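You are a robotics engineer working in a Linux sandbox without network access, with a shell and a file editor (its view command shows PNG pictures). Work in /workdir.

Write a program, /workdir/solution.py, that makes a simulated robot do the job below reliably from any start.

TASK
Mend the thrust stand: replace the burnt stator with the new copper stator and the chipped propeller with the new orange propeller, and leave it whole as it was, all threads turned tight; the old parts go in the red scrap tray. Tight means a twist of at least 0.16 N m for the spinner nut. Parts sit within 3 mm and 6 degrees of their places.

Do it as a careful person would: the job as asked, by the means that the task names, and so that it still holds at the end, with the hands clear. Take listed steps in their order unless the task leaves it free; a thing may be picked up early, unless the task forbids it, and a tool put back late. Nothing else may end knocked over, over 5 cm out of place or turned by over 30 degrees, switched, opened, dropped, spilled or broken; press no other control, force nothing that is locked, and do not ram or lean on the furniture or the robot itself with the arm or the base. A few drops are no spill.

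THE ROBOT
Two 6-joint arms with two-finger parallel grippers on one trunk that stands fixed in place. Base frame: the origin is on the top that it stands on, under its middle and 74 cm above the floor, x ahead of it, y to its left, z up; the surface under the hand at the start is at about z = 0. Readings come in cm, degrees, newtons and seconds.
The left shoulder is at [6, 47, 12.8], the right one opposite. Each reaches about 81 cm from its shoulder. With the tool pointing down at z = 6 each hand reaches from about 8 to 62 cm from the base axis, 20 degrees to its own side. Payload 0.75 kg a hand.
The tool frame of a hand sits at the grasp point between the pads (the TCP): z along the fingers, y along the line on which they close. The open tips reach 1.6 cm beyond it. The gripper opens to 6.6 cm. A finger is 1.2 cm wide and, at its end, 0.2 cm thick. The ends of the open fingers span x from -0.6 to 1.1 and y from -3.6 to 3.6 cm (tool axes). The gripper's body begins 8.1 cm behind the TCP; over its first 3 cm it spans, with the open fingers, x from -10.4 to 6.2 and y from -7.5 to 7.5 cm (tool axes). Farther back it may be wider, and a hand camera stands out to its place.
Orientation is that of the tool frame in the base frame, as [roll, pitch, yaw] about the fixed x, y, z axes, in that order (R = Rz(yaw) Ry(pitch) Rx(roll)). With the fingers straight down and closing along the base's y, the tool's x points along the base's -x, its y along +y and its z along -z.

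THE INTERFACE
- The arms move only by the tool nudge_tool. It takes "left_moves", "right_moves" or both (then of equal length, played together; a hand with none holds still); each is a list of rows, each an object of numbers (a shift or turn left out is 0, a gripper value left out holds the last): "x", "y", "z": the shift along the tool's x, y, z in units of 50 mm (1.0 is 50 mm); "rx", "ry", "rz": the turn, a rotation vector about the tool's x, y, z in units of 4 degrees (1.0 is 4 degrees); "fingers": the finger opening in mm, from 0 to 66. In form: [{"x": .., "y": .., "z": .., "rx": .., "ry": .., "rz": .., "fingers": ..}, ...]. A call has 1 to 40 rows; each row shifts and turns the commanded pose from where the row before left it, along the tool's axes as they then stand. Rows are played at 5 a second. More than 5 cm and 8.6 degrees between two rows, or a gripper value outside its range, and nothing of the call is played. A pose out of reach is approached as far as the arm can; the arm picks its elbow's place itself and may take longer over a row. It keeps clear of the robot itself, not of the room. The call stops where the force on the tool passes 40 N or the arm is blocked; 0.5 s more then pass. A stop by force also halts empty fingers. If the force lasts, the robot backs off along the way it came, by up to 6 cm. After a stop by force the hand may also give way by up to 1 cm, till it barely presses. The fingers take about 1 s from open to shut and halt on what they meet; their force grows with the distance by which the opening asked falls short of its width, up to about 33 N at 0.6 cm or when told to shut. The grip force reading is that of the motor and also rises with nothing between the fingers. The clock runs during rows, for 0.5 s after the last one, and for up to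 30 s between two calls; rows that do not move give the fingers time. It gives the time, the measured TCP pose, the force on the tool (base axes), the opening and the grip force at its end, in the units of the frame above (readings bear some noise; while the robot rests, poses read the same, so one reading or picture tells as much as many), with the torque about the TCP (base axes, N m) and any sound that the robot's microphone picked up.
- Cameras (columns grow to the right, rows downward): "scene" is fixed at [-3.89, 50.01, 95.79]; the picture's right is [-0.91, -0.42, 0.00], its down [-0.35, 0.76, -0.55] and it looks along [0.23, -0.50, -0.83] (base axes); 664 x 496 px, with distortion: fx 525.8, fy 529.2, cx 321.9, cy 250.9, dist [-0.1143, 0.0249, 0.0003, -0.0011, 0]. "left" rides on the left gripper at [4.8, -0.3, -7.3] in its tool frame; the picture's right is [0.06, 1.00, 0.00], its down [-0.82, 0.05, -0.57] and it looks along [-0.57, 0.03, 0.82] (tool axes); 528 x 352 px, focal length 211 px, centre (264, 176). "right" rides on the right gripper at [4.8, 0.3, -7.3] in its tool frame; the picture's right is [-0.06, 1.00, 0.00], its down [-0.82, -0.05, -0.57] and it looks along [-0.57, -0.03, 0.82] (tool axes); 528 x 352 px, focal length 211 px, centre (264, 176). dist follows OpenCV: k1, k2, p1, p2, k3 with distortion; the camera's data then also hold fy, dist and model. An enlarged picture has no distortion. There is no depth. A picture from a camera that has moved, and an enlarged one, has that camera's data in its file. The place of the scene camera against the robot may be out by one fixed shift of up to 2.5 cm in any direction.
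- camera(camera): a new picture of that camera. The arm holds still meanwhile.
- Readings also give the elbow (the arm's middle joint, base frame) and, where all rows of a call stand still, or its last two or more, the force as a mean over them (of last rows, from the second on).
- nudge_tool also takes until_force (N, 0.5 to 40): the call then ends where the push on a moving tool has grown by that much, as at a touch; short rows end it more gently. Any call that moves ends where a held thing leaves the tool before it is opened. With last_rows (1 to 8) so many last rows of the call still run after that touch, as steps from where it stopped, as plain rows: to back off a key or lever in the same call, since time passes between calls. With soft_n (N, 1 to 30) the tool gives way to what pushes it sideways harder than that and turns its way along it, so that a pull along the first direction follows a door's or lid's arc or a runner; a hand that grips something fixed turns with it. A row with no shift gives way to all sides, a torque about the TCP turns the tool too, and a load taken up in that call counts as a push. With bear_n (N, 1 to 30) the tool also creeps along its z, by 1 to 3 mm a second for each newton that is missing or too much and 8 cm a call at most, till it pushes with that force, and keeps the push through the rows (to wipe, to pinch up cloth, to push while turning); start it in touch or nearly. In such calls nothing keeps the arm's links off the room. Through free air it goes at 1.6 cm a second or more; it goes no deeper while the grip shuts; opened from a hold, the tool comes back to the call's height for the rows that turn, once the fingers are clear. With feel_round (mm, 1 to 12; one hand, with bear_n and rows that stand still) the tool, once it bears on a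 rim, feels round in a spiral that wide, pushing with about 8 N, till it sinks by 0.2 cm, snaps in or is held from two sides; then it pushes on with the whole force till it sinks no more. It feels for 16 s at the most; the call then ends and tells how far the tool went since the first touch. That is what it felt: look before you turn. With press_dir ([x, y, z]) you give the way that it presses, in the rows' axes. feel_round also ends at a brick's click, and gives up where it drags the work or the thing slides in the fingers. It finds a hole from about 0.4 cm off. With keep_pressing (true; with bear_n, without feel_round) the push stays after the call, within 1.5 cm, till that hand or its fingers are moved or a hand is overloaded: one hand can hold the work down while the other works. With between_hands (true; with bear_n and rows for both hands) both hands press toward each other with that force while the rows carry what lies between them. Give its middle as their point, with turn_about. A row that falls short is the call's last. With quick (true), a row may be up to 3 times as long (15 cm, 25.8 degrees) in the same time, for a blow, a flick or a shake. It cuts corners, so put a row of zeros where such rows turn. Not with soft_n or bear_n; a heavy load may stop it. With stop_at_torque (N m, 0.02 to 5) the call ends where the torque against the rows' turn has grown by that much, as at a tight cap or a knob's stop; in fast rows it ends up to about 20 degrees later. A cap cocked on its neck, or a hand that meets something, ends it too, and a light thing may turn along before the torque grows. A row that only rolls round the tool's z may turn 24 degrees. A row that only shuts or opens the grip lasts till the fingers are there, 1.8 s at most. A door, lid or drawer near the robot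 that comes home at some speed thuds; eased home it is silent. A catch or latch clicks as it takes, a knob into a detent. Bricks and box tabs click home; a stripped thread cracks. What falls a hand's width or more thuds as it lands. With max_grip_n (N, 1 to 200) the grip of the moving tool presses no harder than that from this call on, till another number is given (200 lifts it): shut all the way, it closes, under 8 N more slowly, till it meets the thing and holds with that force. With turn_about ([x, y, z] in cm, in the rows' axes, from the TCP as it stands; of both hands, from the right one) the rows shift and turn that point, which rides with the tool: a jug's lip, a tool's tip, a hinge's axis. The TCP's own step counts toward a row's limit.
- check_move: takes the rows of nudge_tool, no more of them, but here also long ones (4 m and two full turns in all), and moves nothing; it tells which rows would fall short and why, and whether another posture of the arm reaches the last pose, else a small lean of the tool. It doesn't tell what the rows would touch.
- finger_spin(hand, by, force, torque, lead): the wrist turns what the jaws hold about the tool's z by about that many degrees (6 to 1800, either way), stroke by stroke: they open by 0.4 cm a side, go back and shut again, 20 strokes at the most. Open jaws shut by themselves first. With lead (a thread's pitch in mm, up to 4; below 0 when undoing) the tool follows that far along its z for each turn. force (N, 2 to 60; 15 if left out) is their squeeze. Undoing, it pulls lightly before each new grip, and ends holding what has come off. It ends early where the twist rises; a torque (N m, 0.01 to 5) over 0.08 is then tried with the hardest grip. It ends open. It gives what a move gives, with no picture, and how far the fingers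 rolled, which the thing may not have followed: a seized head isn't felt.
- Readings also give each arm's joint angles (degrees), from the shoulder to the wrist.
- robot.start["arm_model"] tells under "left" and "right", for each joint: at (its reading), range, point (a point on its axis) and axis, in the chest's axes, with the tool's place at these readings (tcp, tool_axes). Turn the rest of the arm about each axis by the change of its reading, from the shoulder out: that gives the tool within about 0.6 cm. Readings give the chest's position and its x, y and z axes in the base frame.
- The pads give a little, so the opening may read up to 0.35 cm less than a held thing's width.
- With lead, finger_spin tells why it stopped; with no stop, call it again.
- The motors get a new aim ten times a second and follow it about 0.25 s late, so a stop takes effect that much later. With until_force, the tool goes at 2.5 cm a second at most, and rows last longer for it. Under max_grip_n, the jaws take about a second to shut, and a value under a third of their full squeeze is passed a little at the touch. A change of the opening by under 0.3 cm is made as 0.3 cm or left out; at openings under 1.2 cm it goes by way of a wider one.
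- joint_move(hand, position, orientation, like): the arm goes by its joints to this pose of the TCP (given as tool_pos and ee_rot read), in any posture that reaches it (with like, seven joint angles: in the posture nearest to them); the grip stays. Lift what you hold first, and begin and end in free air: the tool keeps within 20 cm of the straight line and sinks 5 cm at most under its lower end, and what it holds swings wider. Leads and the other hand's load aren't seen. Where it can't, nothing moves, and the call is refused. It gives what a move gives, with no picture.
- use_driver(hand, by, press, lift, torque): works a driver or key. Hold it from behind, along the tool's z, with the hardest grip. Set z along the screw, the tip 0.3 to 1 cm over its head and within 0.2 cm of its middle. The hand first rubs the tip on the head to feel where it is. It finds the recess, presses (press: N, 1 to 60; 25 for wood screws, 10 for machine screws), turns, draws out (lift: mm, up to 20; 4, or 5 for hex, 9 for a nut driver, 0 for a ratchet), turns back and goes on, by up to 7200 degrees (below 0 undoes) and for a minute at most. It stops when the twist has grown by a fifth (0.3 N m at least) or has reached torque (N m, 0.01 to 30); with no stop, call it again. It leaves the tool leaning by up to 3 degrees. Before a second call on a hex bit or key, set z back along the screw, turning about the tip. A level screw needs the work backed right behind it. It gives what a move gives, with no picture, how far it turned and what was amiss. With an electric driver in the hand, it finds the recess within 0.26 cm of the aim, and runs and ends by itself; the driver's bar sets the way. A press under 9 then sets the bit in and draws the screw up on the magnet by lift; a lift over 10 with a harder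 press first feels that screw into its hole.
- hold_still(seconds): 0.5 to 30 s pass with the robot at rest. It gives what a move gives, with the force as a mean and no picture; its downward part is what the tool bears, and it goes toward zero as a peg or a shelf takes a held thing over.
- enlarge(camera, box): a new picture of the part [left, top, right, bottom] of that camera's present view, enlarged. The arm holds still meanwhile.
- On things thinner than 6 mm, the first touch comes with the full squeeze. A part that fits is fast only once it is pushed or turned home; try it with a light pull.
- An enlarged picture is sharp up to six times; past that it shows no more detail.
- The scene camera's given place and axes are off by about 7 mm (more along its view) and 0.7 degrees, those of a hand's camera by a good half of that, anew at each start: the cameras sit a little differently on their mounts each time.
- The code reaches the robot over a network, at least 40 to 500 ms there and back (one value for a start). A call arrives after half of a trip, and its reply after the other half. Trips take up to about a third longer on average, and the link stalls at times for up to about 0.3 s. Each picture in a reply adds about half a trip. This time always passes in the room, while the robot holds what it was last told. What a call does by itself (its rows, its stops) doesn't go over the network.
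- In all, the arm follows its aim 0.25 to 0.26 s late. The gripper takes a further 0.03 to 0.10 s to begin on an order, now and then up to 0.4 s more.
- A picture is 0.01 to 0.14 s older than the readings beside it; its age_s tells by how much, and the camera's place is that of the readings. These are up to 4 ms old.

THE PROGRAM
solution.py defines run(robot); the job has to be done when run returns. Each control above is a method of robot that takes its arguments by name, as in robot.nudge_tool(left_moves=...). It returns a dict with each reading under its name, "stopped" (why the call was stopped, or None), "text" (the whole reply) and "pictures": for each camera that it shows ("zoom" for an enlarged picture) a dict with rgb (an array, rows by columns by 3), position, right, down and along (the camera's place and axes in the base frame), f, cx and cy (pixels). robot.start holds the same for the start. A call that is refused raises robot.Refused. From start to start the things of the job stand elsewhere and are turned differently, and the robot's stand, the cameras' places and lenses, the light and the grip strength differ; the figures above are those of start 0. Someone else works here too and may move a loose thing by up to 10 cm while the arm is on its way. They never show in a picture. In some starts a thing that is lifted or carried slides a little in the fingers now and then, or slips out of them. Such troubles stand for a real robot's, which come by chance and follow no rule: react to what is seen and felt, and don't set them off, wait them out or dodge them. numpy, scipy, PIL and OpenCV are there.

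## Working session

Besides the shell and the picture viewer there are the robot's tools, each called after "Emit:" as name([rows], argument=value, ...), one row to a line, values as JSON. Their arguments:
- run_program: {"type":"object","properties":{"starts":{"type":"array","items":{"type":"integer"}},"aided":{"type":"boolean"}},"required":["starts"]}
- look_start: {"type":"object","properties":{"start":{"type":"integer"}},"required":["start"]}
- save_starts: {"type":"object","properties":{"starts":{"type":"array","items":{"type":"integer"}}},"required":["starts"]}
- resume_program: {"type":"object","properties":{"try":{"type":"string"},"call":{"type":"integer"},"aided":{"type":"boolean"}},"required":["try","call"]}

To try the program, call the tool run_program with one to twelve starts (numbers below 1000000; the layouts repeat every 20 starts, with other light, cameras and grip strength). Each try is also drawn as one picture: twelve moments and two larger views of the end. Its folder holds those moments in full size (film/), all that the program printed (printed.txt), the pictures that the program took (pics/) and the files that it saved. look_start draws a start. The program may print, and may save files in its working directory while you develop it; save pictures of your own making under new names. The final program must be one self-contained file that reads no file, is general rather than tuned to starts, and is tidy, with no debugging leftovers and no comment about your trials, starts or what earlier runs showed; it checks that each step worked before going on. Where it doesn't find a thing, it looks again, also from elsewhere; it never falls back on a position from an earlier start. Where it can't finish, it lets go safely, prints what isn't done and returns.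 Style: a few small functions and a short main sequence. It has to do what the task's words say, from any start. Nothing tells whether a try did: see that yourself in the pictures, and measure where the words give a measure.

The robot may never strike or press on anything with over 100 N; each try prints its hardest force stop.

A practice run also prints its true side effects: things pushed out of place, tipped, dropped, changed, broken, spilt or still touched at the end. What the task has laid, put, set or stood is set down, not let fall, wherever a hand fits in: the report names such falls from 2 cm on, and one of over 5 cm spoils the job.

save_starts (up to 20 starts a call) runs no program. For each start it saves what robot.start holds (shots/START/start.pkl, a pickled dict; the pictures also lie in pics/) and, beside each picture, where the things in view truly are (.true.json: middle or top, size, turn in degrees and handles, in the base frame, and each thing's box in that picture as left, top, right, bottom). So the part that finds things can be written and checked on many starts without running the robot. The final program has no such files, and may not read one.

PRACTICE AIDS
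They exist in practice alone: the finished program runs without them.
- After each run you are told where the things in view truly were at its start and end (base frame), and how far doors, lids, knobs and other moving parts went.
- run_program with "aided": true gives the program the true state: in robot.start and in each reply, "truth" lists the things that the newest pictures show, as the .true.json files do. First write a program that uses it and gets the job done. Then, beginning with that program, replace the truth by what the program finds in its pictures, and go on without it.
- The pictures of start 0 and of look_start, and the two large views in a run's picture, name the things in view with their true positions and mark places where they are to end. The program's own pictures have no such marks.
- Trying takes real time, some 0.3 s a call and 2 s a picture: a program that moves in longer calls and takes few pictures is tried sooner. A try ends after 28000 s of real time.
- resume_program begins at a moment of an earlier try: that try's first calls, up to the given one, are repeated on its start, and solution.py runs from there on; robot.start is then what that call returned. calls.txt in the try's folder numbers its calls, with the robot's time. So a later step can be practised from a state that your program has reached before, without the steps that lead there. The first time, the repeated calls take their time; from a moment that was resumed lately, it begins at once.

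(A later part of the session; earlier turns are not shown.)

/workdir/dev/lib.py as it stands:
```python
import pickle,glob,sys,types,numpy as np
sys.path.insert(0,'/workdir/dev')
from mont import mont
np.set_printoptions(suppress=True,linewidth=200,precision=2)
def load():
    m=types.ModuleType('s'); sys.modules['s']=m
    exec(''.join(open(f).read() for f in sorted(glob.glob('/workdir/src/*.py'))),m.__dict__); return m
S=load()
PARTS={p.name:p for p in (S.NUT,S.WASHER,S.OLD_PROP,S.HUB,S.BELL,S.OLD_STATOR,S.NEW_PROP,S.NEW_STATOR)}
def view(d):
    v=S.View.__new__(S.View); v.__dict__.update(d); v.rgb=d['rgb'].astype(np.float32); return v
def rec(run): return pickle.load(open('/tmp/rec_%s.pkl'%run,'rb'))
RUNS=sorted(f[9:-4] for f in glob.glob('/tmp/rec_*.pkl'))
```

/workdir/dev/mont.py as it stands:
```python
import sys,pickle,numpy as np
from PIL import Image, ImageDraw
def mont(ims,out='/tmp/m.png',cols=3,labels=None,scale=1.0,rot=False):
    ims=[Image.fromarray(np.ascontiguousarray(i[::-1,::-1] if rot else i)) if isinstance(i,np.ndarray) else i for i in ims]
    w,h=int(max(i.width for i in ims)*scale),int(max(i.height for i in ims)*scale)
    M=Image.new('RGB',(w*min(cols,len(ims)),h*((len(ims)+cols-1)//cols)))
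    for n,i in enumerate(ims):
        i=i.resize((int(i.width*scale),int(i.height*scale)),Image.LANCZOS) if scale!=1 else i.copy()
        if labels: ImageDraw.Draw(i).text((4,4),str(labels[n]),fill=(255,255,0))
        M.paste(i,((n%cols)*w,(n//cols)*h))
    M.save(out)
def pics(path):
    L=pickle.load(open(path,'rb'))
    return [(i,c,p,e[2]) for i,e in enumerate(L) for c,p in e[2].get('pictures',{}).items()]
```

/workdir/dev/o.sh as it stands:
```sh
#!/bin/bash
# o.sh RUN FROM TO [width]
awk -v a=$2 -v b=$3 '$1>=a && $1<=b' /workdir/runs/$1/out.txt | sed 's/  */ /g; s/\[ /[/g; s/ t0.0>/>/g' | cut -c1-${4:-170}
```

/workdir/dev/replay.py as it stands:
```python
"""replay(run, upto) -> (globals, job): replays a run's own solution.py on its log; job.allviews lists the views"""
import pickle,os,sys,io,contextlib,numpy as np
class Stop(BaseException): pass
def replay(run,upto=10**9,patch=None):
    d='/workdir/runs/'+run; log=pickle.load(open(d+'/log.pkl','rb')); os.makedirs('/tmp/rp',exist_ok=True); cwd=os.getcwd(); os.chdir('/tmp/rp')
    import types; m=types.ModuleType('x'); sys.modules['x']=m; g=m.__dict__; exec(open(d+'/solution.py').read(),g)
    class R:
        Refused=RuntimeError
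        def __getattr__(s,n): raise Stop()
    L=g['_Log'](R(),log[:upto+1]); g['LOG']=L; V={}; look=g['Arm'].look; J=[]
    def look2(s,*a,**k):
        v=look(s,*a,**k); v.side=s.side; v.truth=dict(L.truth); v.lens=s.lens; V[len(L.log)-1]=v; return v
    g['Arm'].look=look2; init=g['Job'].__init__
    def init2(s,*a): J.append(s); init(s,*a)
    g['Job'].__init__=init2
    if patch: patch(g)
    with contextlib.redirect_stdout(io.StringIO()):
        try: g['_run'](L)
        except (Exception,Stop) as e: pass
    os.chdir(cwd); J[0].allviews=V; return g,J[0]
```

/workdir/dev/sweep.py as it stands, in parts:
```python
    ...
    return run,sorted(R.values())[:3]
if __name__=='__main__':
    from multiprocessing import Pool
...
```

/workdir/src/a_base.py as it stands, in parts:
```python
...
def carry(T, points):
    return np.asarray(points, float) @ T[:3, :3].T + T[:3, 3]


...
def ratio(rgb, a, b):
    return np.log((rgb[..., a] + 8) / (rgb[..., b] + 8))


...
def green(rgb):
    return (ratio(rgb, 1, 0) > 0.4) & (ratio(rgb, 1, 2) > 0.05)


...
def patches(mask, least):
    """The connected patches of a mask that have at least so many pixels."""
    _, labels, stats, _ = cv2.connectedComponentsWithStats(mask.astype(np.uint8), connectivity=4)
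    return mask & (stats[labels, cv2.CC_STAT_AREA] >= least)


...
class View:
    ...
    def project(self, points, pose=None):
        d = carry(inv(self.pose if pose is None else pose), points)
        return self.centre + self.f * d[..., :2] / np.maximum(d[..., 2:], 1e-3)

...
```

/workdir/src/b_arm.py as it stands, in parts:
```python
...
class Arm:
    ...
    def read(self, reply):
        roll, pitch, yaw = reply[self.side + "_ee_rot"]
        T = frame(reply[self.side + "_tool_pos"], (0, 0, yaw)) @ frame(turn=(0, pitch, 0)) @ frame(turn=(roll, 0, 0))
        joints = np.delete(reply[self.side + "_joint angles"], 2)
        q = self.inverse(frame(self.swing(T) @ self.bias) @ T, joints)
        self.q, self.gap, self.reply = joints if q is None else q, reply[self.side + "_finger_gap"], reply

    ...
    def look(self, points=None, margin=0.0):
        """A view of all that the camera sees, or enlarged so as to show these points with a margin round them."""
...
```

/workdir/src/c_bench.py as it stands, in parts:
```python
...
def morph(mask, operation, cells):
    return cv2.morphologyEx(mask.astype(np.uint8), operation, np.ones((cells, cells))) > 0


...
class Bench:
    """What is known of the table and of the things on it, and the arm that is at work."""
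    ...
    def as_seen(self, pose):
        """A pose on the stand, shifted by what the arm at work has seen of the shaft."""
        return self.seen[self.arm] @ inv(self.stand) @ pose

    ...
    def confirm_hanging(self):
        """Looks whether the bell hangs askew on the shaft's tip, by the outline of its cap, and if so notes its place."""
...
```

Emit:
run_program(starts=[2,4,6,9,13,14,15,16,17,18], aided=true)

```text
start 2: the program ran to its end; ended at 981 s after 600 calls; force stops 0; side effects: none; picture: runs/022_start2/film.png
truly, at the start (base frame, cm): new copper stator middle [24.6, -16.4, 1.2], turned -163.0 degrees; motor bell middle [25.0, 2.0, 8.5], turned -90.0 degrees; knurled drive hub middle [25.0, 2.0, 10.7], turned -90.0 degrees; new orange propeller middle [27.2, -30.2, 0.6], turned 174.0 degrees; red prop washer middle [25.0, 2.0, 12.8], turned -90.0 degrees; spinner nut middle [25.0, 2.0, 14.9], turned -90.0 degrees; burnt stator middle [25.0, 2.0, 7.8], turned -90.0 degrees; chipped propeller middle [25.0, 2.0, 11.9], turned -90.0 degrees; red scrap tray top [30.5, 29.5, 0.4], turned -91.0 degrees; red scrap tray middle [30.5, 29.5, 1.5], turned -91.0 degrees; thrust stand leaflet middle [54.7, -8.5, 13.3], turned -88.0 degrees
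truly, at the end (base frame, cm): new copper stator middle [25.0, 2.0, 7.8], turned -120.0 degrees; motor bell middle [25.0, 2.1, 8.5], turned 150.0 degrees; knurled drive hub middle [25.0, 2.0, 10.7], turned -91.0 degrees; new orange propeller middle [25.0, 1.9, 11.9], turned -91.0 degrees; red prop washer middle [25.0, 2.1, 12.8], turned -90.0 degrees; spinner nut middle [25.0, 2.0, 14.9], turned -156.0 degrees; burnt stator middle [33.0, 29.5, 1.6], turned 0.0 degrees; chipped propeller middle [27.5, 29.5, 1.0], turned -90.0 degrees; red scrap tray top [30.5, 29.5, 0.4], turned -91.0 degrees; red scrap tray middle [30.5, 29.5, 1.5], turned -91.0 degrees; thrust stand leaflet middle [54.7, -8.5, 13.3], turned -88.0 degrees
Trying again: emulated slip 1
   [call 590 nudge_tool stopped: stopped in row 35 (left hand): the torque grew by the amount asked; the commanded pose is now the measured one]
   [call 596 nudge_tool stopped: stopped in row 3 (left hand): the torque grew by the amount asked; the commanded pose is now the measured one]
The thrust stand is mended.

start 4: the program ran to its end; ended at 1438 s after 684 calls; force stops 0; side effects: none; picture: runs/022_start4/film.png
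truly, at the start (base frame, cm): new copper stator middle [22.1, -26.0, 1.2], turned 6.0 degrees; motor bell middle [10.0, -8.0, 8.5], turned -90.0 degrees; knurled drive hub middle [10.0, -8.0, 10.7], turned -90.0 degrees; new orange propeller middle [-7.6, -16.7, 0.6], turned 159.0 degrees; red prop washer middle [10.0, -8.0, 12.8], turned -90.0 degrees; spinner nut middle [10.0, -8.0, 14.9], turned -90.0 degrees; chipped propeller middle [10.0, -8.0, 11.9], turned -90.0 degrees; red scrap tray top [17.4, 22.1, 0.4], turned -79.0 degrees; thrust stand leaflet middle [40.9, -7.1, 13.3], turned -91.0 degrees; red scrap tray middle [17.4, 22.1, 1.5], turned -79.0 degrees
truly, at the end (base frame, cm): new copper stator middle [10.0, -8.0, 7.8], turned -30.0 degrees; motor bell middle [10.0, -8.0, 8.5], turned -85.0 degrees; knurled drive hub middle [10.0, -8.0, 10.7], turned -98.0 degrees; new orange propeller middle [10.0, -8.0, 11.9], turned -90.0 degrees; red prop washer middle [10.0, -8.0, 12.8], turned -90.0 degrees; spinner nut middle [10.0, -8.0, 14.9], turned 77.0 degrees; burnt stator middle [20.0, 22.4, 1.6], turned 0.0 degrees; chipped propeller middle [14.4, 21.4, 1.0], turned -79.0 degrees; red scrap tray top [17.4, 22.1, 0.4], turned -79.0 degrees; red scrap tray middle [17.4, 22.1, 1.5], turned -79.0 degrees; thrust stand leaflet middle [40.9, -7.1, 13.3], turned -91.0 degrees
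Trying again: emulated slip 1
Trying again: the new copper stator has been moved
   [call 668 nudge_tool stopped: stopped in row 36 (right hand): the torque grew by the amount asked; the commanded pose is now the measured one]
   [call 675 nudge_tool stopped: stopped in row 3 (right hand): the torque grew by the amount asked; the commanded pose is now the measured one]
The thrust stand is mended.

start 6: the program ran to its end; ended at 1261 s after 663 calls; force stops 0; side effects: none; picture: runs/022_start6/film.png
truly, at the start (base frame, cm): new copper stator middle [48.3, -30.6, 1.2], turned 60.0 degrees; motor bell middle [30.0, 2.0, 8.5], turned -90.0 degrees; knurled drive hub middle [30.0, 2.0, 10.7], turned -90.0 degrees; new orange propeller middle [41.8, -8.7, 0.6], turned 69.0 degrees; red prop washer middle [30.0, 2.0, 12.8], turned -90.0 degrees; spinner nut middle [30.0, 2.0, 14.9], turned -90.0 degrees; burnt stator middle [30.0, 2.0, 7.8], turned -90.0 degrees; chipped propeller middle [30.0, 2.0, 11.9], turned -90.0 degrees; red scrap tray top [31.5, 33.8, 0.4], turned -110.0 degrees; red scrap tray middle [31.5, 33.8, 1.5], turned -110.0 degrees; thrust stand leaflet middle [62.6, -2.8, 13.3], turned -91.0 degrees
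truly, at the end (base frame, cm): new copper stator middle [30.0, 2.1, 7.8], turned 60.0 degrees; motor bell middle [30.0, 1.9, 8.5], turned -151.0 degrees; knurled drive hub middle [30.0, 1.9, 10.7], turned -91.0 degrees; new orange propeller middle [30.0, 2.0, 11.9], turned 89.0 degrees; red prop washer middle [30.0, 2.0, 12.8], turned -92.0 degrees; spinner nut middle [30.0, 2.0, 14.9], turned 147.0 degrees; burnt stator middle [28.5, 34.1, 1.6], turned -22.0 degrees; chipped propeller middle [33.8, 32.1, 1.0], turned -111.0 degrees; red scrap tray top [31.5, 33.8, 0.4], turned -110.0 degrees; red scrap tray middle [31.5, 33.8, 1.5], turned -110.0 degrees
Trying again: the new copper stator has been moved
Trying again: emulated slip 2
   [call 653 nudge_tool stopped: stopped in row 39 (left hand): the torque grew by the amount asked; the commanded pose is now the measured one]
   [call 659 nudge_tool stopped: stopped in row 4 (left hand): the torque grew by the amount asked; the commanded pose is now the measured one]
The thrust stand is mended.

start 9: the program ran to its end; ended at 1321 s after 649 calls; force stops 0; side effects: none; picture: runs/022_start9/film.png
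truly, at the start (base frame, cm): new copper stator middle [29.5, -27.5, 1.2], turned -164.0 degrees; motor bell middle [30.0, -8.0, 8.5], turned -90.0 degrees; knurled drive hub middle [30.0, -8.0, 10.7], turned -90.0 degrees; new orange propeller middle [40.7, -47.4, 0.6], turned -25.0 degrees; red prop washer middle [30.0, -8.0, 12.8], turned -90.0 degrees; spinner nut middle [30.0, -8.0, 14.9], turned -90.0 degrees; burnt stator middle [30.0, -8.0, 7.8], turned -90.0 degrees; chipped propeller middle [30.0, -8.0, 11.9], turned -90.0 degrees; red scrap tray top [33.7, 27.4, 0.4], turned -85.0 degrees; thrust stand leaflet middle [51.4, -16.7, 13.3], turned -102.0 degrees; red scrap tray middle [33.7, 27.4, 1.5], turned -85.0 degrees
truly, at the end (base frame, cm): new copper stator middle [29.9, -8.0, 7.8], turned -151.0 degrees; motor bell middle [29.9, -8.0, 8.5], turned -150.0 degrees; knurled drive hub middle [30.0, -8.0, 10.7], turned -87.0 degrees; new orange propeller middle [30.0, -8.0, 11.9], turned 90.0 degrees; red prop washer middle [30.0, -8.0, 12.8], turned -91.0 degrees; spinner nut middle [30.0, -8.0, 14.9], turned 139.0 degrees; burnt stator middle [36.2, 27.4, 1.6], turned 2.0 degrees; chipped propeller middle [30.7, 26.9, 1.0], turned -84.0 degrees; red scrap tray top [33.7, 27.4, 0.4], turned -85.0 degrees; red scrap tray middle [33.7, 27.4, 1.5], turned -85.0 degrees; thrust stand leaflet middle [51.4, -16.7, 13.3], turned -102.0 degrees
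Trying again: emulated slip 1
Trying again: the motor bell has been moved
Trying again: the motor bell has been moved
Trying again: the motor bell has been moved
Trying again: the motor bell has been moved
Trying again: the motor bell has been moved
   [call 636 nudge_tool stopped: stopped in row 17 (right hand): the torque grew by the amount asked; the commanded pose is now the measured one]
   [call 643 nudge_tool stopped: stopped in row 4 (right hand): the torque grew by the amount asked; the commanded pose is now the measured one]
The thrust stand is mended.

start 13: the program ran to its end; ended at 1388 s after 749 calls; force stops 0; side effects: none; picture: runs/022_start13/film.png
truly, at the start (base frame, cm): new copper stator middle [37.6, -31.9, 1.2], turned -149.0 degrees; motor bell middle [35.0, 2.0, 8.5], turned -90.0 degrees; knurled drive hub middle [35.0, 2.0, 10.7], turned -90.0 degrees; new orange propeller middle [10.2, -11.6, 0.6], turned -24.0 degrees; red prop washer middle [35.0, 2.0, 12.8], turned -90.0 degrees; spinner nut middle [35.0, 2.0, 14.9], turned -90.0 degrees; burnt stator middle [35.0, 2.0, 7.8], turned -90.0 degrees; chipped propeller middle [35.0, 2.0, 11.9], turned -90.0 degrees; red scrap tray top [33.3, 33.0, 0.4], turned -79.0 degrees; red scrap tray middle [33.3, 33.0, 1.5], turned -79.0 degrees
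truly, at the end (base frame, cm): new copper stator middle [35.0, 1.9, 7.8], turned -150.0 degrees; motor bell middle [35.0, 2.1, 8.5], turned -90.0 degrees; knurled drive hub middle [35.0, 2.1, 10.7], turned -90.0 degrees; new orange propeller middle [35.0, 2.0, 11.9], turned -91.0 degrees; red prop washer middle [35.0, 1.9, 12.8], turned -90.0 degrees; spinner nut middle [35.0, 2.0, 14.9], turned 157.0 degrees; burnt stator middle [35.7, 33.1, 1.6], turned 10.0 degrees; chipped propeller middle [30.1, 32.3, 1.0], turned -80.0 degrees; red scrap tray middle [33.3, 33.0, 1.5], turned -79.0 degrees
Trying again: emulated slip 1
   [call 738 nudge_tool stopped: stopped in row 30 (left hand): the torque grew by the amount asked; the commanded pose is now the measured one]
   [call 745 nudge_tool stopped: stopped in row 3 (left hand): the torque grew by the amount asked; the commanded pose is now the measured one]
The thrust stand is mended.

start 14: the program ran to its end; ended at 1333 s after 819 calls; force stops 0; side effects: none; picture: runs/022_start14/film.png
truly, at the start (base frame, cm): new copper stator middle [25.3, -18.8, 1.2], turned 27.0 degrees; motor bell middle [30.0, -3.0, 8.5], turned -90.0 degrees; knurled drive hub middle [30.0, -3.0, 10.7], turned -90.0 degrees; new orange propeller middle [20.1, -41.0, 0.6], turned 73.0 degrees; red prop washer middle [30.0, -3.0, 12.8], turned -90.0 degrees; spinner nut middle [30.0, -3.0, 14.9], turned -90.0 degrees; burnt stator middle [30.0, -3.0, 7.8], turned -90.0 degrees; chipped propeller middle [30.0, -3.0, 11.9], turned -90.0 degrees; red scrap tray top [38.1, 28.8, 0.4], turned -86.0 degrees; red scrap tray middle [38.1, 28.8, 1.5], turned -86.0 degrees; thrust stand leaflet middle [59.0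, -14.7, 13.3], turned -79.0 degrees
truly, at the end (base frame, cm): new copper stator middle [30.0, -3.0, 7.8], turned 30.0 degrees; motor bell middle [30.0, -3.0, 8.5], turned 89.0 degrees; knurled drive hub middle [30.0, -3.1, 10.7], turned -86.0 degrees; new orange propeller middle [29.9, -3.0, 11.9], turned 89.0 degrees; red prop washer middle [30.0, -3.0, 12.8], turned -90.0 degrees; spinner nut middle [30.0, -3.0, 14.9], turned 6.0 degrees; burnt stator middle [40.1, 28.8, 1.6], turned 4.0 degrees; chipped propeller middle [34.7, 28.4, 1.0], turned -86.0 degrees; red scrap tray top [38.1, 28.8, 0.4], turned -86.0 degrees; red scrap tray middle [38.1, 28.8, 1.5], turned -86.0 degrees; thrust stand leaflet middle [59.0, -14.7, 13.3], turned -79.0 degrees
Trying again: emulated slip 1
Trying again: the motor bell has been moved
   [call 806 nudge_tool stopped: stopped in row 38 (right hand): the torque grew by the amount asked; the commanded pose is now the measured one]
   [call 815 nudge_tool stopped: stopped in row 3 (right hand): the torque grew by the amount asked; the commanded pose is now the measured one]
The thrust stand is mended.

start 15: the program ran to its end; ended at 1026 s after 606 calls; force stops 0; side effects: none; picture: runs/022_start15/film.png
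truly, at the start (base frame, cm): new copper stator middle [18.5, -13.0, 1.2], turned 28.0 degrees; motor bell middle [30.0, -8.0, 8.5], turned -90.0 degrees; knurled drive hub middle [30.0, -8.0, 10.7], turned -90.0 degrees; new orange propeller middle [29.8, -41.6, 0.6], turned -5.0 degrees; red prop washer middle [30.0, -8.0, 12.8], turned -90.0 degrees; spinner nut middle [30.0, -8.0, 14.9], turned -90.0 degrees; burnt stator middle [30.0, -8.0, 7.8], turned -90.0 degrees; chipped propeller middle [30.0, -8.0, 11.9], turned -90.0 degrees; red scrap tray top [35.4, 20.8, 0.4], turned -68.0 degrees; red scrap tray middle [35.4, 20.8, 1.5], turned -68.0 degrees; thrust stand leaflet middle [62.6, -4.4, 13.3], turned -94.0 degrees
truly, at the end (base frame, cm): new copper stator middle [30.0, -8.0, 7.8], turned 30.0 degrees; motor bell middle [30.0, -7.9, 8.5], turned 150.0 degrees; knurled drive hub middle [30.0, -8.0, 10.7], turned -69.0 degrees; new orange propeller middle [30.0, -8.0, 11.9], turned 89.0 degrees; red prop washer middle [30.0, -8.0, 12.8], turned -90.0 degrees; spinner nut middle [30.0, -8.0, 14.9], turned -175.0 degrees; burnt stator middle [37.9, 21.9, 1.6], turned 22.0 degrees; chipped propeller middle [32.4, 19.7, 1.0], turned 113.0 degrees; red scrap tray top [35.4, 20.8, 0.4], turned -68.0 degrees; red scrap tray middle [35.4, 20.8, 1.5], turned -68.0 degrees
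   [call 289 nudge_tool stopped: stopped in row 17 (left hand): the held thing left the tool; the commanded pose is now the measured one]
Trying again: the burnt stator has slipped from the fingers
Trying again: the new copper stator has been moved
Trying again: emulated slip 2
   [call 594 nudge_tool stopped: stopped in row 35 (right hand): the torque grew by the amount asked; the commanded pose is now the measured one]
   [call 602 nudge_tool stopped: stopped in row 4 (right hand): the torque grew by the amount asked; the commanded pose is now the measured one]
The thrust stand is mended.

start 16: the program ran to its end; ended at 598 s after 348 calls; force stops 0; side effects: none; picture: runs/022_start16/film.png
truly, at the start (base frame, cm): new copper stator middle [14.2, -27.2, 1.2], turned 12.0 degrees; motor bell middle [30.0, -3.0, 8.5], turned -90.0 degrees; knurled drive hub middle [30.0, -3.0, 10.7], turned -90.0 degrees; new orange propeller middle [33.0, -26.1, 0.6], turned 3.0 degrees; red prop washer middle [30.0, -3.0, 12.8], turned -90.0 degrees; spinner nut middle [30.0, -3.0, 14.9], turned -90.0 degrees; burnt stator middle [30.0, -3.0, 7.8], turned -90.0 degrees; chipped propeller middle [30.0, -3.0, 11.9], turned -90.0 degrees; red scrap tray top [33.7, 26.5, 0.4], turned -115.0 degrees; red scrap tray middle [33.7, 26.5, 1.5], turned -115.0 degrees; thrust stand leaflet middle [64.3, -8.0, 13.3], turned -91.0 degrees
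truly, at the end (base frame, cm): new copper stator middle [14.2, -27.2, 1.2], turned 12.0 degrees; motor bell middle [30.5, -2.8, 12.1], turned -82.0 degrees; knurled drive hub middle [10.2, -17.3, 0.6], turned -60.0 degrees; new orange propeller middle [33.0, -26.1, 0.6], turned 3.0 degrees; red prop washer middle [18.8, -18.5, 0.4], turned -92.0 degrees; spinner nut middle [16.3, -10.2, 1.7], turned -22.0 degrees; burnt stator middle [30.0, -3.0, 7.8], turned -90.0 degrees; chipped propeller middle [36.4, 25.3, 1.0], turned -113.0 degrees; red scrap tray top [33.7, 26.5, 0.4], turned -115.0 degrees; red scrap tray middle [33.7, 26.5, 1.5], turned -115.0 degrees
Trying again: emulated slip 1
Trying again: the motor bell has been moved
Trying again: the motor bell has been moved
Trying again: the motor bell has been moved
Trying again: the motor bell has been moved
Trying again: the motor bell has been moved
Trying again: the motor bell has been moved
Trying again: the motor bell has been moved
Trying again: the motor bell has been moved
Trying again: the motor bell has been moved
Stopped: the motor bell cannot be brought to its place
Not done: put aside the motor bell; scrap the burnt stator; mount the new copper stator; mount the motor bell; mount the knurled drive hub; mount the new orange propeller; mount the red prop washer; mount the spinner nut

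start 17: the program ran to its end; ended at 1125 s after 639 calls; force stops 0; side effects: none; picture: runs/022_start17/film.png
truly, at the start (base frame, cm): new copper stator middle [51.2, -25.8, 1.2], turned 79.0 degrees; motor bell middle [35.0, -3.0, 8.5], turned -90.0 degrees; knurled drive hub middle [35.0, -3.0, 10.7], turned -90.0 degrees; new orange propeller middle [31.5, -18.2, 0.6], turned 157.0 degrees; red prop washer middle [35.0, -3.0, 12.8], turned -90.0 degrees; spinner nut middle [35.0, -3.0, 14.9], turned -90.0 degrees; burnt stator middle [35.0, -3.0, 7.8], turned -90.0 degrees; chipped propeller middle [35.0, -3.0, 11.9], turned -90.0 degrees; red scrap tray top [34.9, 30.6, 0.4], turned -120.0 degrees; red scrap tray middle [34.9, 30.6, 1.5], turned -120.0 degrees; thrust stand leaflet middle [63.2, 2.9, 13.3], turned -94.0 degrees
truly, at the end (base frame, cm): new copper stator middle [34.9, -3.0, 7.8], turned 90.0 degrees; motor bell middle [35.0, -2.9, 8.5], turned -90.0 degrees; knurled drive hub middle [35.0, -3.1, 10.7], turned -86.0 degrees; new orange propeller middle [35.0, -3.0, 11.9], turned 90.0 degrees; red prop washer middle [35.0, -3.0, 12.8], turned -90.0 degrees; spinner nut middle [35.0, -3.0, 14.9], turned 49.0 degrees; burnt stator middle [32.4, 31.7, 1.6], turned -29.0 degrees; chipped propeller middle [37.0, 28.8, 1.0], turned -120.0 degrees; red scrap tray top [34.9, 30.6, 0.4], turned -120.0 degrees; red scrap tray middle [34.9, 30.6, 1.5], turned -120.0 degrees
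Trying again: emulated slip 1
Trying again: the new orange propeller has not stayed on the shaft
   [call 628 nudge_tool stopped: stopped in row 36 (right hand): the torque grew by the amount asked; the commanded pose is now the measured one]
   [call 635 nudge_tool stopped: stopped in row 4 (right hand): the torque grew by the amount asked; the commanded pose is now the measured one]
The thrust stand is mended.

start 18: the program ran to its end; ended at 482 s after 266 calls; force stops 0; side effects: none; picture: runs/022_start18/film.png
truly, at the start (base frame, cm): new copper stator middle [9.8, -28.3, 1.2], turned 59.0 degrees; motor bell middle [30.0, -8.0, 8.5], turned -90.0 degrees; knurled drive hub middle [30.0, -8.0, 10.7], turned -90.0 degrees; new orange propeller middle [38.0, -24.4, 0.6], turned -133.0 degrees; red prop washer middle [30.0, -8.0, 12.8], turned -90.0 degrees; spinner nut middle [30.0, -8.0, 14.9], turned -90.0 degrees; burnt stator middle [30.0, -8.0, 7.8], turned -90.0 degrees; chipped propeller middle [30.0, -8.0, 11.9], turned -90.0 degrees; red scrap tray top [31.2, 28.0, 0.4], turned -79.0 degrees; red scrap tray middle [31.2, 28.0, 1.5], turned -79.0 degrees; thrust stand leaflet middle [64.1, -15.1, 13.3], turned -97.0 degrees
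truly, at the end (base frame, cm): new copper stator middle [9.8, -28.3, 1.2], turned 59.0 degrees; motor bell middle [30.0, -8.0, 8.5], turned -90.0 degrees; knurled drive hub middle [30.0, -8.0, 10.7], turned -90.0 degrees; new orange propeller middle [38.0, -24.4, 0.6], turned -133.0 degrees; red prop washer middle [30.0, -8.0, 12.8], turned -90.0 degrees; spinner nut middle [30.0, -8.0, 14.9], turned -90.0 degrees; burnt stator middle [30.0, -8.0, 7.8], turned -90.0 degrees; chipped propeller middle [30.0, -8.0, 11.9], turned -90.0 degrees; red scrap tray top [31.2, 28.0, 0.4], turned -79.0 degrees; red scrap tray middle [31.2, 28.0, 1.5], turned -79.0 degrees; thrust stand leaflet middle [64.1, -15.1, 13.3], turned -97.0 degrees
Trying again: the fingers have missed the spinner nut
Trying again: the fingers have missed the spinner nut
Trying again: the fingers have missed the spinner nut
Trying again: the fingers have missed the spinner nut
Trying again: the fingers have missed the spinner nut
Trying again: the fingers have missed the spinner nut
Trying again: the fingers have missed the spinner nut
Trying again: the fingers have missed the spinner nut
Trying again: the fingers have missed the spinner nut
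Trying again: the fingers have missed the spinner nut
Stopped: the spinner nut cannot be brought to its place
Not done: put aside the spinner nut; put aside the red prop washer; scrap the chipped propeller; put aside the knurled drive hub; put aside the motor bell; scrap the burnt stator; mount the new copper stator; mount the motor bell; mount the knurled drive hub; mount the new orange propeller; mount the red prop washer; mount the spinner nut
```

```bash
cd /workdir && dev/o.sh 022_start18 0 135 200 | head -60
```

```text
 0 > explore t=0.0
 6 find_fingers -> None 1.00 [0.06 0.24 -0.28]
 24 find_fingers -> None 0.00 [0.00 0.00 0.00]
 30 find_fingers -> None 0.00 [0.00 0.00 0.00]
 36 find_fingers -> None 0.00 [0.00 0.00 0.00]
 43 find_fingers -> None 0.00 [0.00 0.00 0.00]
 49 find_fingers -> None 0.00 [0.00 0.00 0.00]
 55 find_fingers -> None 0.00 [0.00 0.00 0.00]
 74 calibrate right True -> None <[28.87 -7.35 0.00] 1.3> views 7 err [-0.00 -0.21 -0.72 3.61 2.27 -0.89 0.00 0.00 -0.29 -0.02 -0.21 2.18 0.23 0.07 0.05]
 93 calibrate left False -> None <[28.87 -7.35 0.00] 1.3> views 7 err [-3.00 -1.18 1.25 4.71 -1.48 -2.70 -2.89 0.26 -0.68 -0.00 0.24 -0.33 0.21 -0.13 -0.06]
 93 find_tray [12] -> None <[28.50 28.50 0.00] 12.0> truth [31.2, 28.0, 1.5] -79.0
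 93 > find new orange propeller [12] t=
 93 sightings new orange propeller [12] None -> (<[37.00 -23.00 0.00] 48.0>) 
 98 inspect new orange propeller <[37.00 -23.00 0.00] 48.0> 1.600 -> <[37.19 -23.56 0.11] 48.2> score 0.61 truth [38.00 -24.40 0.05] yaw -133.0 tilt 0
 98 > find new copper stator [12] t=
 98 sightings new copper stator [12] None -> (<[9.50 -28.00 0.00] 0.0>) 
 101 inspect new copper stator <[9.50 -28.00 0.00] 0.0> 1.600 -> <[9.10 -28.16 -0.14] 0.3> score 0.57 truth [9.80 -28.30 0.00] yaw 59.0 tilt 0
 101 > put_aside spinner nut t=
 101 > unscrew t=
 106 roll 150 -> True q6 150.4 at <[29.06 -7.06 13.74] -89.1 t0.5> gap 4.20 F [5.5, 10.8, 3.0] M -0.05
 107 inspect spinner nut <[28.87 -7.35 13.20] 1.3> 0.600 0.600 -> <[28.64 -7.32 13.01] 1.3> score 0.63 truth [30.00 -8.00 13.20] yaw -90.0 tilt 0
 111 settle <[28.64 -7.42 15.11] -89.7> 0.250 0.100 -> None miss [-0.05 0.09 -0.01] tilt 0.7 F [3.1, 6.8, 1.0]
 113 ! shut_on Lost('the fingers have missed the spinner nut')
 113 ! unscrew Lost('the fingers have missed the spinner nut')
 113 > find_again spinner nut t=191.0
 118 inspect spinner nut <[28.87 -7.35 13.20] 1.3> 0.500 0.500 -> <[28.91 -7.34 13.01] 1.3> score 0.53 truth [30.00 -8.00 13.20] yaw -90.0 tilt 0
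 118 confirm_on_shaft spinner nut -> True 
 118 > unscrew t=
 124 roll 150 -> True q6 149.8 at <[28.94 -7.25 14.29] -88.3 t0.4> gap 4.09 F [3.6, 7.0, 1.9] M -0.02
 125 inspect spinner nut <[28.87 -7.35 13.20] 1.3> 0.600 0.600 -> <[28.66 -7.32 13.02] 1.3> score 0.60 truth [30.00 -8.00 13.20] yaw -90.0 tilt 0
 127 settle <[28.66 -7.42 15.12] -89.7> 0.250 0.100 -> None miss [-0.07 0.06 0.15] tilt 0.4 F [4.8, 8.5, 2.4]
 129 ! shut_on Lost('the fingers have missed the spinner nut')
 129 ! unscrew Lost('the fingers have missed the spinner nut')
 129 > find_again spinner nut t=221.7
 134 inspect spinner nut <[28.87 -7.35 13.20] 1.3> 0.500 0.500 -> <[28.92 -7.34 13.03] 1.3> score 0.52 truth [30.00 -8.00 13.20] yaw -90.0 tilt 0
 134 confirm_on_shaft spinner nut -> True 
 134 > unscrew t=
```

```bash
cd /workdir && for s in 16 9 14; do grep -A5 "confirm_hanging" runs/022_start$s/out.txt | grep -E "hanging|plan|inspect" | head -9 | sed 's/  */ /g; s/\[ /[/g' | cut -c1-190; echo; done; grep -B8 -A8 "has not stayed" runs/022_start17/out.txt | sed 's/  */ /g; s/\[ /[/g' | cut -c1-190
```

```text
 261 confirm_hanging -> True <[29.87 -2.13 11.25] 28.1 t61.3> truth {'name': 'motor bell', 'centre': [30.5, -2.8, 12.1], 'size': [5.2, 5.2, 3.3], 'yaw': -81.0, 'tilt': 51, 'foot_top_z': [8.3
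 261 plan motor bell <[42.00 -16.50 0.00] 0.0 t0.0> (left, right) -> (right, <[-0.43 -0.75 3.37] 60.0 t40.0>) 
 265 inspect motor bell <[28.60 -2.82 10.46] 28.1 t61.3> 1.200 -> None score 0.25 truth [30.50 -2.80 10.45] yaw -81.0 tilt 51
 270 inspect motor bell <[29.55 -2.32 6.82] 1.1 t0.0> 0.500 0.500 -> None score 0.15 truth [30.50 -2.80 10.45] yaw -82.0 tilt 51
 271 confirm_hanging -> True <[29.85 -2.13 11.29] 27.5 t60.8> truth {'name': 'motor bell', 'centre': [30.5, -2.8, 12.1], 'size': [5.2, 5.2, 3.3], 'yaw': -82.0, 'tilt': 51, 'foot_top_z': [8.3
 271 plan motor bell <[42.00 -16.50 0.00] 0.0 t0.0> (left, right) -> (right, <[-0.75 -0.43 3.37] 30.0 t40.0>) 
 275 inspect motor bell <[28.58 -2.79 10.48] 27.5 t60.8> 1.200 -> None score 0.25 truth [30.50 -2.80 10.45] yaw -82.0 tilt 51
 280 inspect motor bell <[29.55 -2.32 6.82] 1.1 t0.0> 0.500 0.500 -> None score 0.14 truth [30.50 -2.80 10.45] yaw -82.0 tilt 51
 281 confirm_hanging -> True <[29.91 -2.07 11.14] 27.1 t61.3> truth {'name': 'motor bell', 'centre': [30.5, -2.8, 12.1], 'size': [5.2, 5.2, 3.3], 'yaw': -82.0, 'tilt': 51, 'foot_top_z': [8.3

 246 confirm_hanging -> True <[30.16 -7.91 11.35] 52.1 t58.6> truth {'name': 'motor bell', 'centre': [30.3, -7.5, 12.0], 'size': [5.2, 5.2, 3.3], 'yaw': -76.0, 'tilt': 51, 'foot_top_z': [8.2
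 246 plan motor bell <[7.00 -18.00 0.00] 0.0 t0.0> (left, right) -> (right, <[-0.87 0.00 3.37] -0.0 t40.0>) 
 250 inspect motor bell <[29.30 -9.02 10.49] 52.1 t58.6> 1.200 -> None score 0.27 truth [30.30 -7.50 10.35] yaw -76.0 tilt 51
 255 inspect motor bell <[29.92 -8.40 6.78] 0.2 t0.0> 0.500 0.500 -> None score 0.16 truth [30.30 -7.50 10.35] yaw -76.0 tilt 51
 256 confirm_hanging -> True <[30.20 -7.88 11.32] 52.2 t58.2> truth {'name': 'motor bell', 'centre': [30.3, -7.5, 12.0], 'size': [5.2, 5.2, 3.3], 'yaw': -76.0, 'tilt': 51, 'foot_top_z': [8.2
 256 plan motor bell <[7.00 -18.00 0.00] 0.0 t0.0> (left, right) -> (right, <[-0.87 0.00 3.37] -0.0 t40.0>) 
 260 inspect motor bell <[29.34 -8.99 10.45] 52.2 t58.2> 1.200 -> None score 0.29 truth [30.30 -7.50 10.35] yaw -76.0 tilt 51
 265 inspect motor bell <[29.92 -8.40 6.78] 0.2 t0.0> 0.500 0.500 -> None score 0.14 truth [30.30 -7.50 10.35] yaw -76.0 tilt 51
 266 confirm_hanging -> True <[30.19 -7.91 11.38] 52.2 t58.5> truth {'name': 'motor bell', 'centre': [30.3, -7.5, 12.0], 'size': [5.2, 5.2, 3.3], 'yaw': -76.0, 'tilt': 51, 'foot_top_z': [8.2

 331 confirm_hanging -> True <[28.80 -2.70 11.76] 145.4 t50.9> truth {'name': 'motor bell', 'centre': [29.5, -2.6, 12.1], 'size': [5.2, 5.2, 3.3], 'yaw': -107.0, 'tilt': 52, 'foot_top_z': [8
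 331 plan motor bell <[30.50 -30.50 0.00] 0.0 t0.0> (left, right) -> (right, <[-0.25 0.00 3.25] 180.0 t0.0>) 
 335 inspect motor bell <[29.85 -3.42 10.72] 145.4 t50.9> 1.200 -> <[29.76 -3.44 10.93] 145.4 t51.3> score 0.59 truth [29.50 -2.60 10.45] yaw -107.0 tilt 52
 337 inspect motor bell <[29.76 -3.44 10.93] 145.4 t51.3> 0.500 -> <[29.78 -3.44 10.98] 145.4 t51.9> score 0.76 truth [29.50 -2.60 10.45] yaw -107.0 tilt 52

 428 enter <[34.93 -3.01 11.30] -90.1 t0.0> 14.200 (0.130, 0.000, 0) -> False depth [0.19 0.05 -0.09] F 5.4
 433 settle <[34.93 -3.68 16.45] -90.2 t21.7> 0.250 0.060 -> None miss [-0.05 0.00 0.13] tilt 0.4 F [2.6, 3.6, -0.9]
 434 enter <[34.93 -3.01 11.30] -90.1 t0.0> 14.200 (-0.065, 0.113, 0) -> False depth [0.11 0.28 -0.07] F 4.6
 436 settle <[34.93 -3.91 16.45] -90.2 t21.7> 0.250 0.060 -> None miss [-0.02 -0.04 -0.04] tilt 0.6 F [3.6, 5.5, -1.6]
 437 enter <[34.93 -3.01 11.30] -90.1 t0.0> 14.200 (-0.065, -0.113, 0) -> True depth [0.05 -0.10 -0.82] F -0.3
 439 run_down <[34.93 -3.01 11.30] -90.1 t0.0> -> True [0.06 0.03 -0.06]
 443 inspect new orange propeller <[35.00 -3.00 11.34] 89.9 t0.0> 0.500 0.500 -> <[35.10 -2.95 12.23] 89.7 t0.0> score 0.39 truth [35.00 -3.00 11.35] yaw 89.0 tilt 0
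 443 confirm_on_shaft new orange propeller -> False 
 443 ! slide_on Lost('the new orange propeller has not stayed on the shaft')
 443 > find_again new orange propeller t=
 449 inspect new orange propeller <[35.00 -3.00 11.34] 89.9 t0.0> 0.500 0.500 -> <[34.83 -2.88 11.33] 89.5 t0.0> score 0.53 truth [35.00 -3.00 11.35] yaw 89.0 tilt 0
 449 confirm_on_shaft new orange propeller -> True 
 449 plan new orange propeller <[34.93 -3.01 11.30] 89.9 t0.0> (left, right) -> (right, <[-0.25 0.00 2.00] 180.0 t0.0>) 
 453 sight_shaft new orange propeller -> True score 0.44 d [0.11 0.17 0.10]
 456 settle <[35.04 -3.09 13.40] -90.5 t0.0> -> None miss [0.01 -0.05 0.06] tilt 0.3 F [1.9, 2.4, -0.6]
 457 shut_on new orange propeller -> None at <[34.96 -2.82 11.84] -90.7 t0.5> gap 1.89 F [4.5, 6.9, 0.6] M 0.0
 459 inspect new orange propeller <[35.01 -2.71 15.28] 89.6 t0.8> 0.700 0.900 3.000 -> <[35.01 -2.86 15.07] 89.6 t0.7> score 0.57 truth [35.00 -2.90 15.15] yaw 89.0 tilt 1
```

```bash
cd /workdir && cat > /tmp/f1.py <<'E'
import sys; sys.path.insert(0,'/workdir/dev')
from lib import *
L=pickle.load(open('/workdir/runs/022_start18/log.pkl','rb'))
print([(i,L[i][2].get('right_finger_gap'),L[i][2].get('right_grip_force')) for i in (111,112,113,128,129)])
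ims=[];lab=[]
for i in (22,23,28,29,41,42,47,48,107):
    for c,p in L[i][2].get('pictures',{}).items():
        if c in('zoom',): ims.append(p['rgb']); lab.append(i)
mont(ims,labels=lab,scale=0.6)
E
python3 /tmp/f1.py; grep -h find_fingers runs/0{17,19,20,21,22}_*/out.txt | awk '{print $5}' | sort | uniq -c | awk '{printf "%s×%s ",$2,$1}'
```

```text
[(111, 4.2, 0.0), (112, 0.0, 22.3), (113, 4.41, 0.1), (128, 0.0, 19.4), (129, 4.41, 0.1)]
0.00×15 0.67×1 0.75×2 0.78×1 0.79×1 0.81×1 0.82×1 0.83×1 0.85×2 0.86×1 0.88×2 0.89×3 0.90×10 0.92×16 0.93×5 0.94×10 0.96×8 0.97×14 0.99×20 1.00×58 
```

View /tmp/m.png

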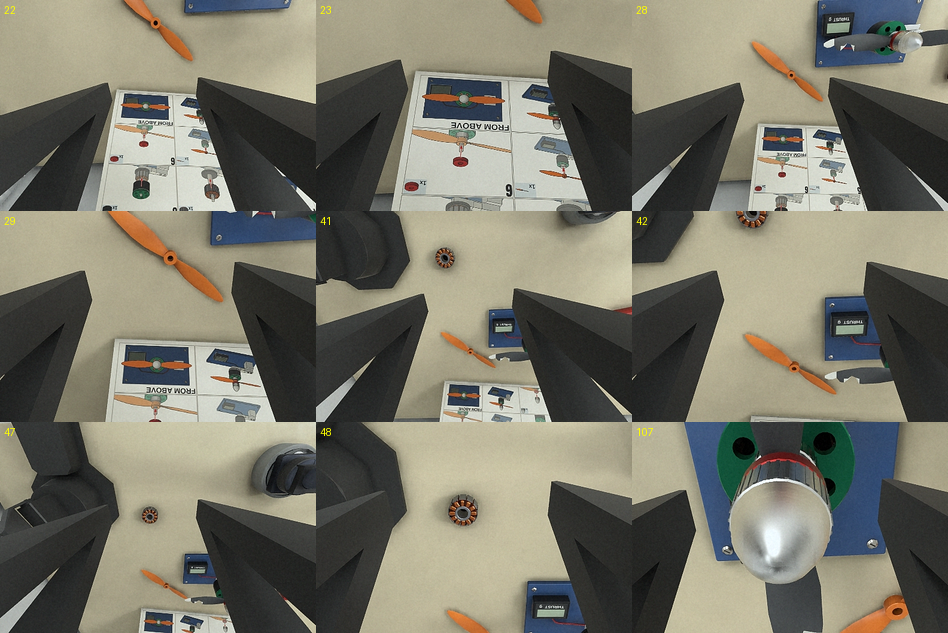

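```bash
cd /workdir && grep -h find_fingers runs/0{17,19,20,21,22}_*/out.txt | sed 's/.*None//; s/[][]//g' | awk '$1>0.5{print $2,$3,$4}' > /tmp/lens.txt; python3 -c "
import numpy as np
M=np.unique(np.loadtxt('/tmp/lens.txt'),axis=0); print(len(M),M.mean(0),M.std(0),M.min(0),M.max(0))"; grep -c "find_fingers -> None 0.00" runs/0{17,19,20,21,22}_*/out.txt | grep -v ":0"; cat > /tmp/f2.py <<'E'
import sys; sys.path.insert(0,'/workdir/dev')
from replay import replay
import numpy as np
def patch(g):
    fc=g['View'].fit_camera
    def f2(s,pose,outline,test,spread):
        P,e=fc(s,pose,outline,test,spread)
        if spread[0]==0.5: print(len(g['LOG'].log)-1,(np.linalg.inv(pose)@P)[:3,3],g['turn_of'](np.linalg.inv(pose)@P),None if e is None else len(e[0]),file=sys.stderr)
        return P,e
    g['View'].fit_camera=f2
replay(sys.argv[1],56,patch)
E
python3 /tmp/f2.py 022_start18
```

```text
132 [ 0.03840909 -0.01537879 -0.00189394] [0.23955397 0.23708906 0.52441762] [-0.64 -0.55 -1.22] [0.57 1.06 1.58]
runs/017_start100/out.txt:1
runs/017_start120/out.txt:1
runs/019_start134/out.txt:1
runs/020_start140/out.txt:1
runs/021_start0/out.txt:1
runs/021_start11/out.txt:1
runs/021_start5/out.txt:1
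runs/022_start14/out.txt:1
runs/022_start18/out.txt:6
runs/022_start6/out.txt:14 [ 0.10  0.21 -0.27] [ 0.01  0.05 -0.21] 72
5 [-0.04  0.02 -0.00] [ 0.10  0.20  0.01] 72
22 [ 0.31 -0.33  2.19] [-0.03 -0.10 -0.10] 68
23 [ 0.05  0.01  0.00] [ 0.05 -0.35 -0.01] 68
28 [ 0.31 -0.33  2.19] [-0.03 -0.10 -0.09] 71
29 [ 0.06  0.01 -0.00] [ 0.06 -0.41 -0.03] 70
34 [ 0.30 -0.33  2.19] [-0.00 -0.04 -0.15] 59
35 [ 0.02  0.01 -0.01] [ 0.09 -0.16 -0.02] 59
41 [ 0.31 -0.33  2.19] [-0.02 -0.07 -0.09] 68
42 [ 0.07  0.01 -0.00] [ 0.04 -0.48 -0.04] 68
47 [ 0.26  0.10  1.54] [ 0.07 -0.02 -5.45] None
48 [-0.01  0.27  0.02] [ 2.17 -0.04  0.28] 45
53 [ 0.30 -0.33  2.19] [-0.05 -0.05 -0.10] 61
54 [ 0.05  0.01 -0.01] [ 0.03 -0.32 -0.00] 61
```

```bash
cd /workdir && cat > /tmp/b5.py <<'E'
import sys,time,re,os; sys.path.insert(0,'/workdir/dev')
from lib import *
from replay import replay
import cv2
class Done(BaseException): pass
def get(run):
    f='/tmp/hang_%s.pkl'%run
    if not os.path.exists(f):
        box={}
        def patch(g):
            def ch(s):
                m=g['raised'](s.as_seen(s.stand),12.2); v=s.arm.look([m[:3,3]],5)
                box.update(view=dict(rgb=v.rgb.astype(np.uint8),f=v.f,centre=v.centre,pose=v.pose,q=v.q),stand=s.as_seen(s.stand),truth=g['LOG'].truth['motor bell'],t0=[t for t in g['LOG'].log[0][2]['truth'] if t['name']=='spinner nut'][0]); raise Done
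            g['Bench'].confirm_hanging=ch
        try: replay(run,patch=patch)
        except Done: pass
        pickle.dump(box,open(f,'wb'))
    return pickle.load(open(f,'rb'))
if __name__=='__main__':
    from multiprocessing import Pool
    runs=[r for r in sorted(os.listdir('/workdir/runs')) if r[:3]=='022' and 'confirm_hanging' in open('/workdir/runs/%s/out.txt'%r).read()]
    Pool(2,maxtasksperchild=1).map(get,runs,1); print(runs)
E
python3 /tmp/b5.py; cat > /tmp/b6.py <<'E'
import sys,time,glob; sys.path.insert(0,'/workdir/dev')
from lib import *
import cv2
C=[]
for f in sorted(glob.glob('/tmp/hang_*')):
    B=pickle.load(open(f,'rb')); C.append((f[10:-4],view(B['view']),B['stand'],np.array(B['truth']['centre'])-[*B['t0']['centre'][:2],0],B['truth']['tilt']))
for s in (0,2,4,5,7,9,10,11):
    D=[d for d in pickle.load(open('/workdir/runs/021_start%d/drops.pkl'%s,'rb')) if d['part']=='motor bell'][0]
    v=view(D['views'][0]); c=v.project(S.carry(D['stand'],(0,0,12.2)))
    K=3; v.rgb=np.clip(cv2.resize(cv2.getRectSubPix(v.rgb,(176,117),tuple(map(float,c))),None,fx=K,fy=K,interpolation=cv2.INTER_CUBIC),0,255); v.centre=(v.centre-c+[87.5,58]+.5)*K-.5; v.f*=K
    true0={0:(30,-8),2:(25,2),4:(10,-8),5:(30,-8),7:(35,-8),9:(30,-8),10:(30,-8),11:(30,2)}[s]
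    C.append((s,v,D['stand'],np.array(D['truth']['centre'])-[*true0,0],D['truth']['tilt']))
ims=[]
for name,v,stand,tc,tt in C:
    out=[]
    for th in (0.4,0.25,0.15):
        S.green=lambda rgb:(S.ratio(rgb,1,0)>th)&(S.ratio(rgb,1,2)>0.02)
        B=S.Bench.__new__(S.Bench); B.stand=stand; B.arm=type('A',(),{'look':lambda *a:v})(); B.seen={B.arm:B.stand}; B.places={}
        if B.confirm_hanging():
            P=B.places[S.BELL]; out.append('%s %+3.0f'%(S.carry(P,(0,0,1.65))-[*stand[:2,3],0]-tc,np.degrees(np.arccos(P[2,2]))-tt))
        else: out.append('no')
        if th==0.25: im=v.rgb.astype(np.uint8); m=S.patches(S.green(v.rgb),1000); im[m^S.morph(m,0,3)]=255; ims.append(im)
    print(name,tt,*out,sep=' | ')
mont(ims,cols=5,scale=0.42)
E
python3 /tmp/b6.py
```

```text
['022_start13', '022_start14', '022_start15', '022_start16', '022_start17', '022_start2', '022_start4', '022_start6', '022_start9']
022_start13 | 51 | [-0.01 -0.05 -0.31]  -1 | [-0.05 -0.01 -0.18]  -1 | [-0.06 -0.01 -0.13]  -1
022_start14 | 52 | [ 0.04  0.05 -0.34]  -1 | [ 0.04  0.   -0.21]  -1 | [ 0.04 -0.02 -0.15]  -1
022_start15 | 52 | [ 0.1   0.03 -0.25]  -1 | [ 0.1   0.01 -0.15]  -1 | [ 0.11  0.   -0.12]  -1
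022_start16 | 51 | [-0.17 -0.02 -0.85] +10 | [ 0.06  0.13 -0.4 ]  -1 | [ 0.06  0.09 -0.28]  -1
022_start17 | 51 | [-0.14  0.07 -0.5 ]  -2 | [-0.18  0.05 -0.34]  -1 | [-0.21  0.03 -0.25]  -1
022_start2 | 51 | [ 0.09 -0.03 -0.22]  -1 | [ 0.09 -0.03 -0.17]  -1 | [ 0.09 -0.03 -0.14]  -1
022_start4 | 51 | [ 0.03  0.12 -0.35]  -1 | [ 0.03  0.08 -0.19]  -1 | [ 0.02  0.05 -0.1 ]  -1
022_start6 | 51 | [-0.   -0.07 -0.29]  -1 | [-0.01 -0.06 -0.22]  -1 | [-0.02 -0.06 -0.17]  -1
022_start9 | 51 | [-0.05 -0.01 -0.65]  +8 | [ 0.09  0.07 -0.4 ]  +0 | [ 0.05  0.07 -0.18]  -1
0 | 66 | [ 0.21  0.02 -0.91]  +5 | [ 0.01  0.03 -0.44]  -3 | [ 0.03 -0.01 -0.21]  -3
2 | 51 | [-0.02 -0.03 -0.9 ]  +7 | [-0.04 -0.02 -0.45]  +3 | [ 0.02 -0.09 -0.17]  -2
4 | 51 | [-0.12  0.   -0.19]  -2 | [-0.13  0.   -0.15]  -2 | [-0.14  0.   -0.12]  -2
5 | 51 | [ 0.01 -0.03 -0.41]  -2 | [ 0.02 -0.06 -0.33]  -2 | [ 0.02 -0.08 -0.27]  -2
7 | 39 | [-0.03  0.03 -0.14]  +0 | [-0.04 -0.01 -0.02]  +0 | [-0.04 -0.03  0.07]  +0
9 | 51 | [ 0.08 -0.03 -0.32]  -1 | [ 0.08 -0.05 -0.22]  -2 | [ 0.09 -0.06 -0.14]  -2
10 | 51 | [ 0.02  0.18 -0.53]  -1 | [-0.03  0.15 -0.27]  -1 | [-0.03  0.14 -0.24]  -2
11 | 51 | [-0.19 -0.1  -1.2 ]  +8 | [-0.13 -0.18 -0.45]  -1 | [-0.19 -0.06 -0.1 ]  -2
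```

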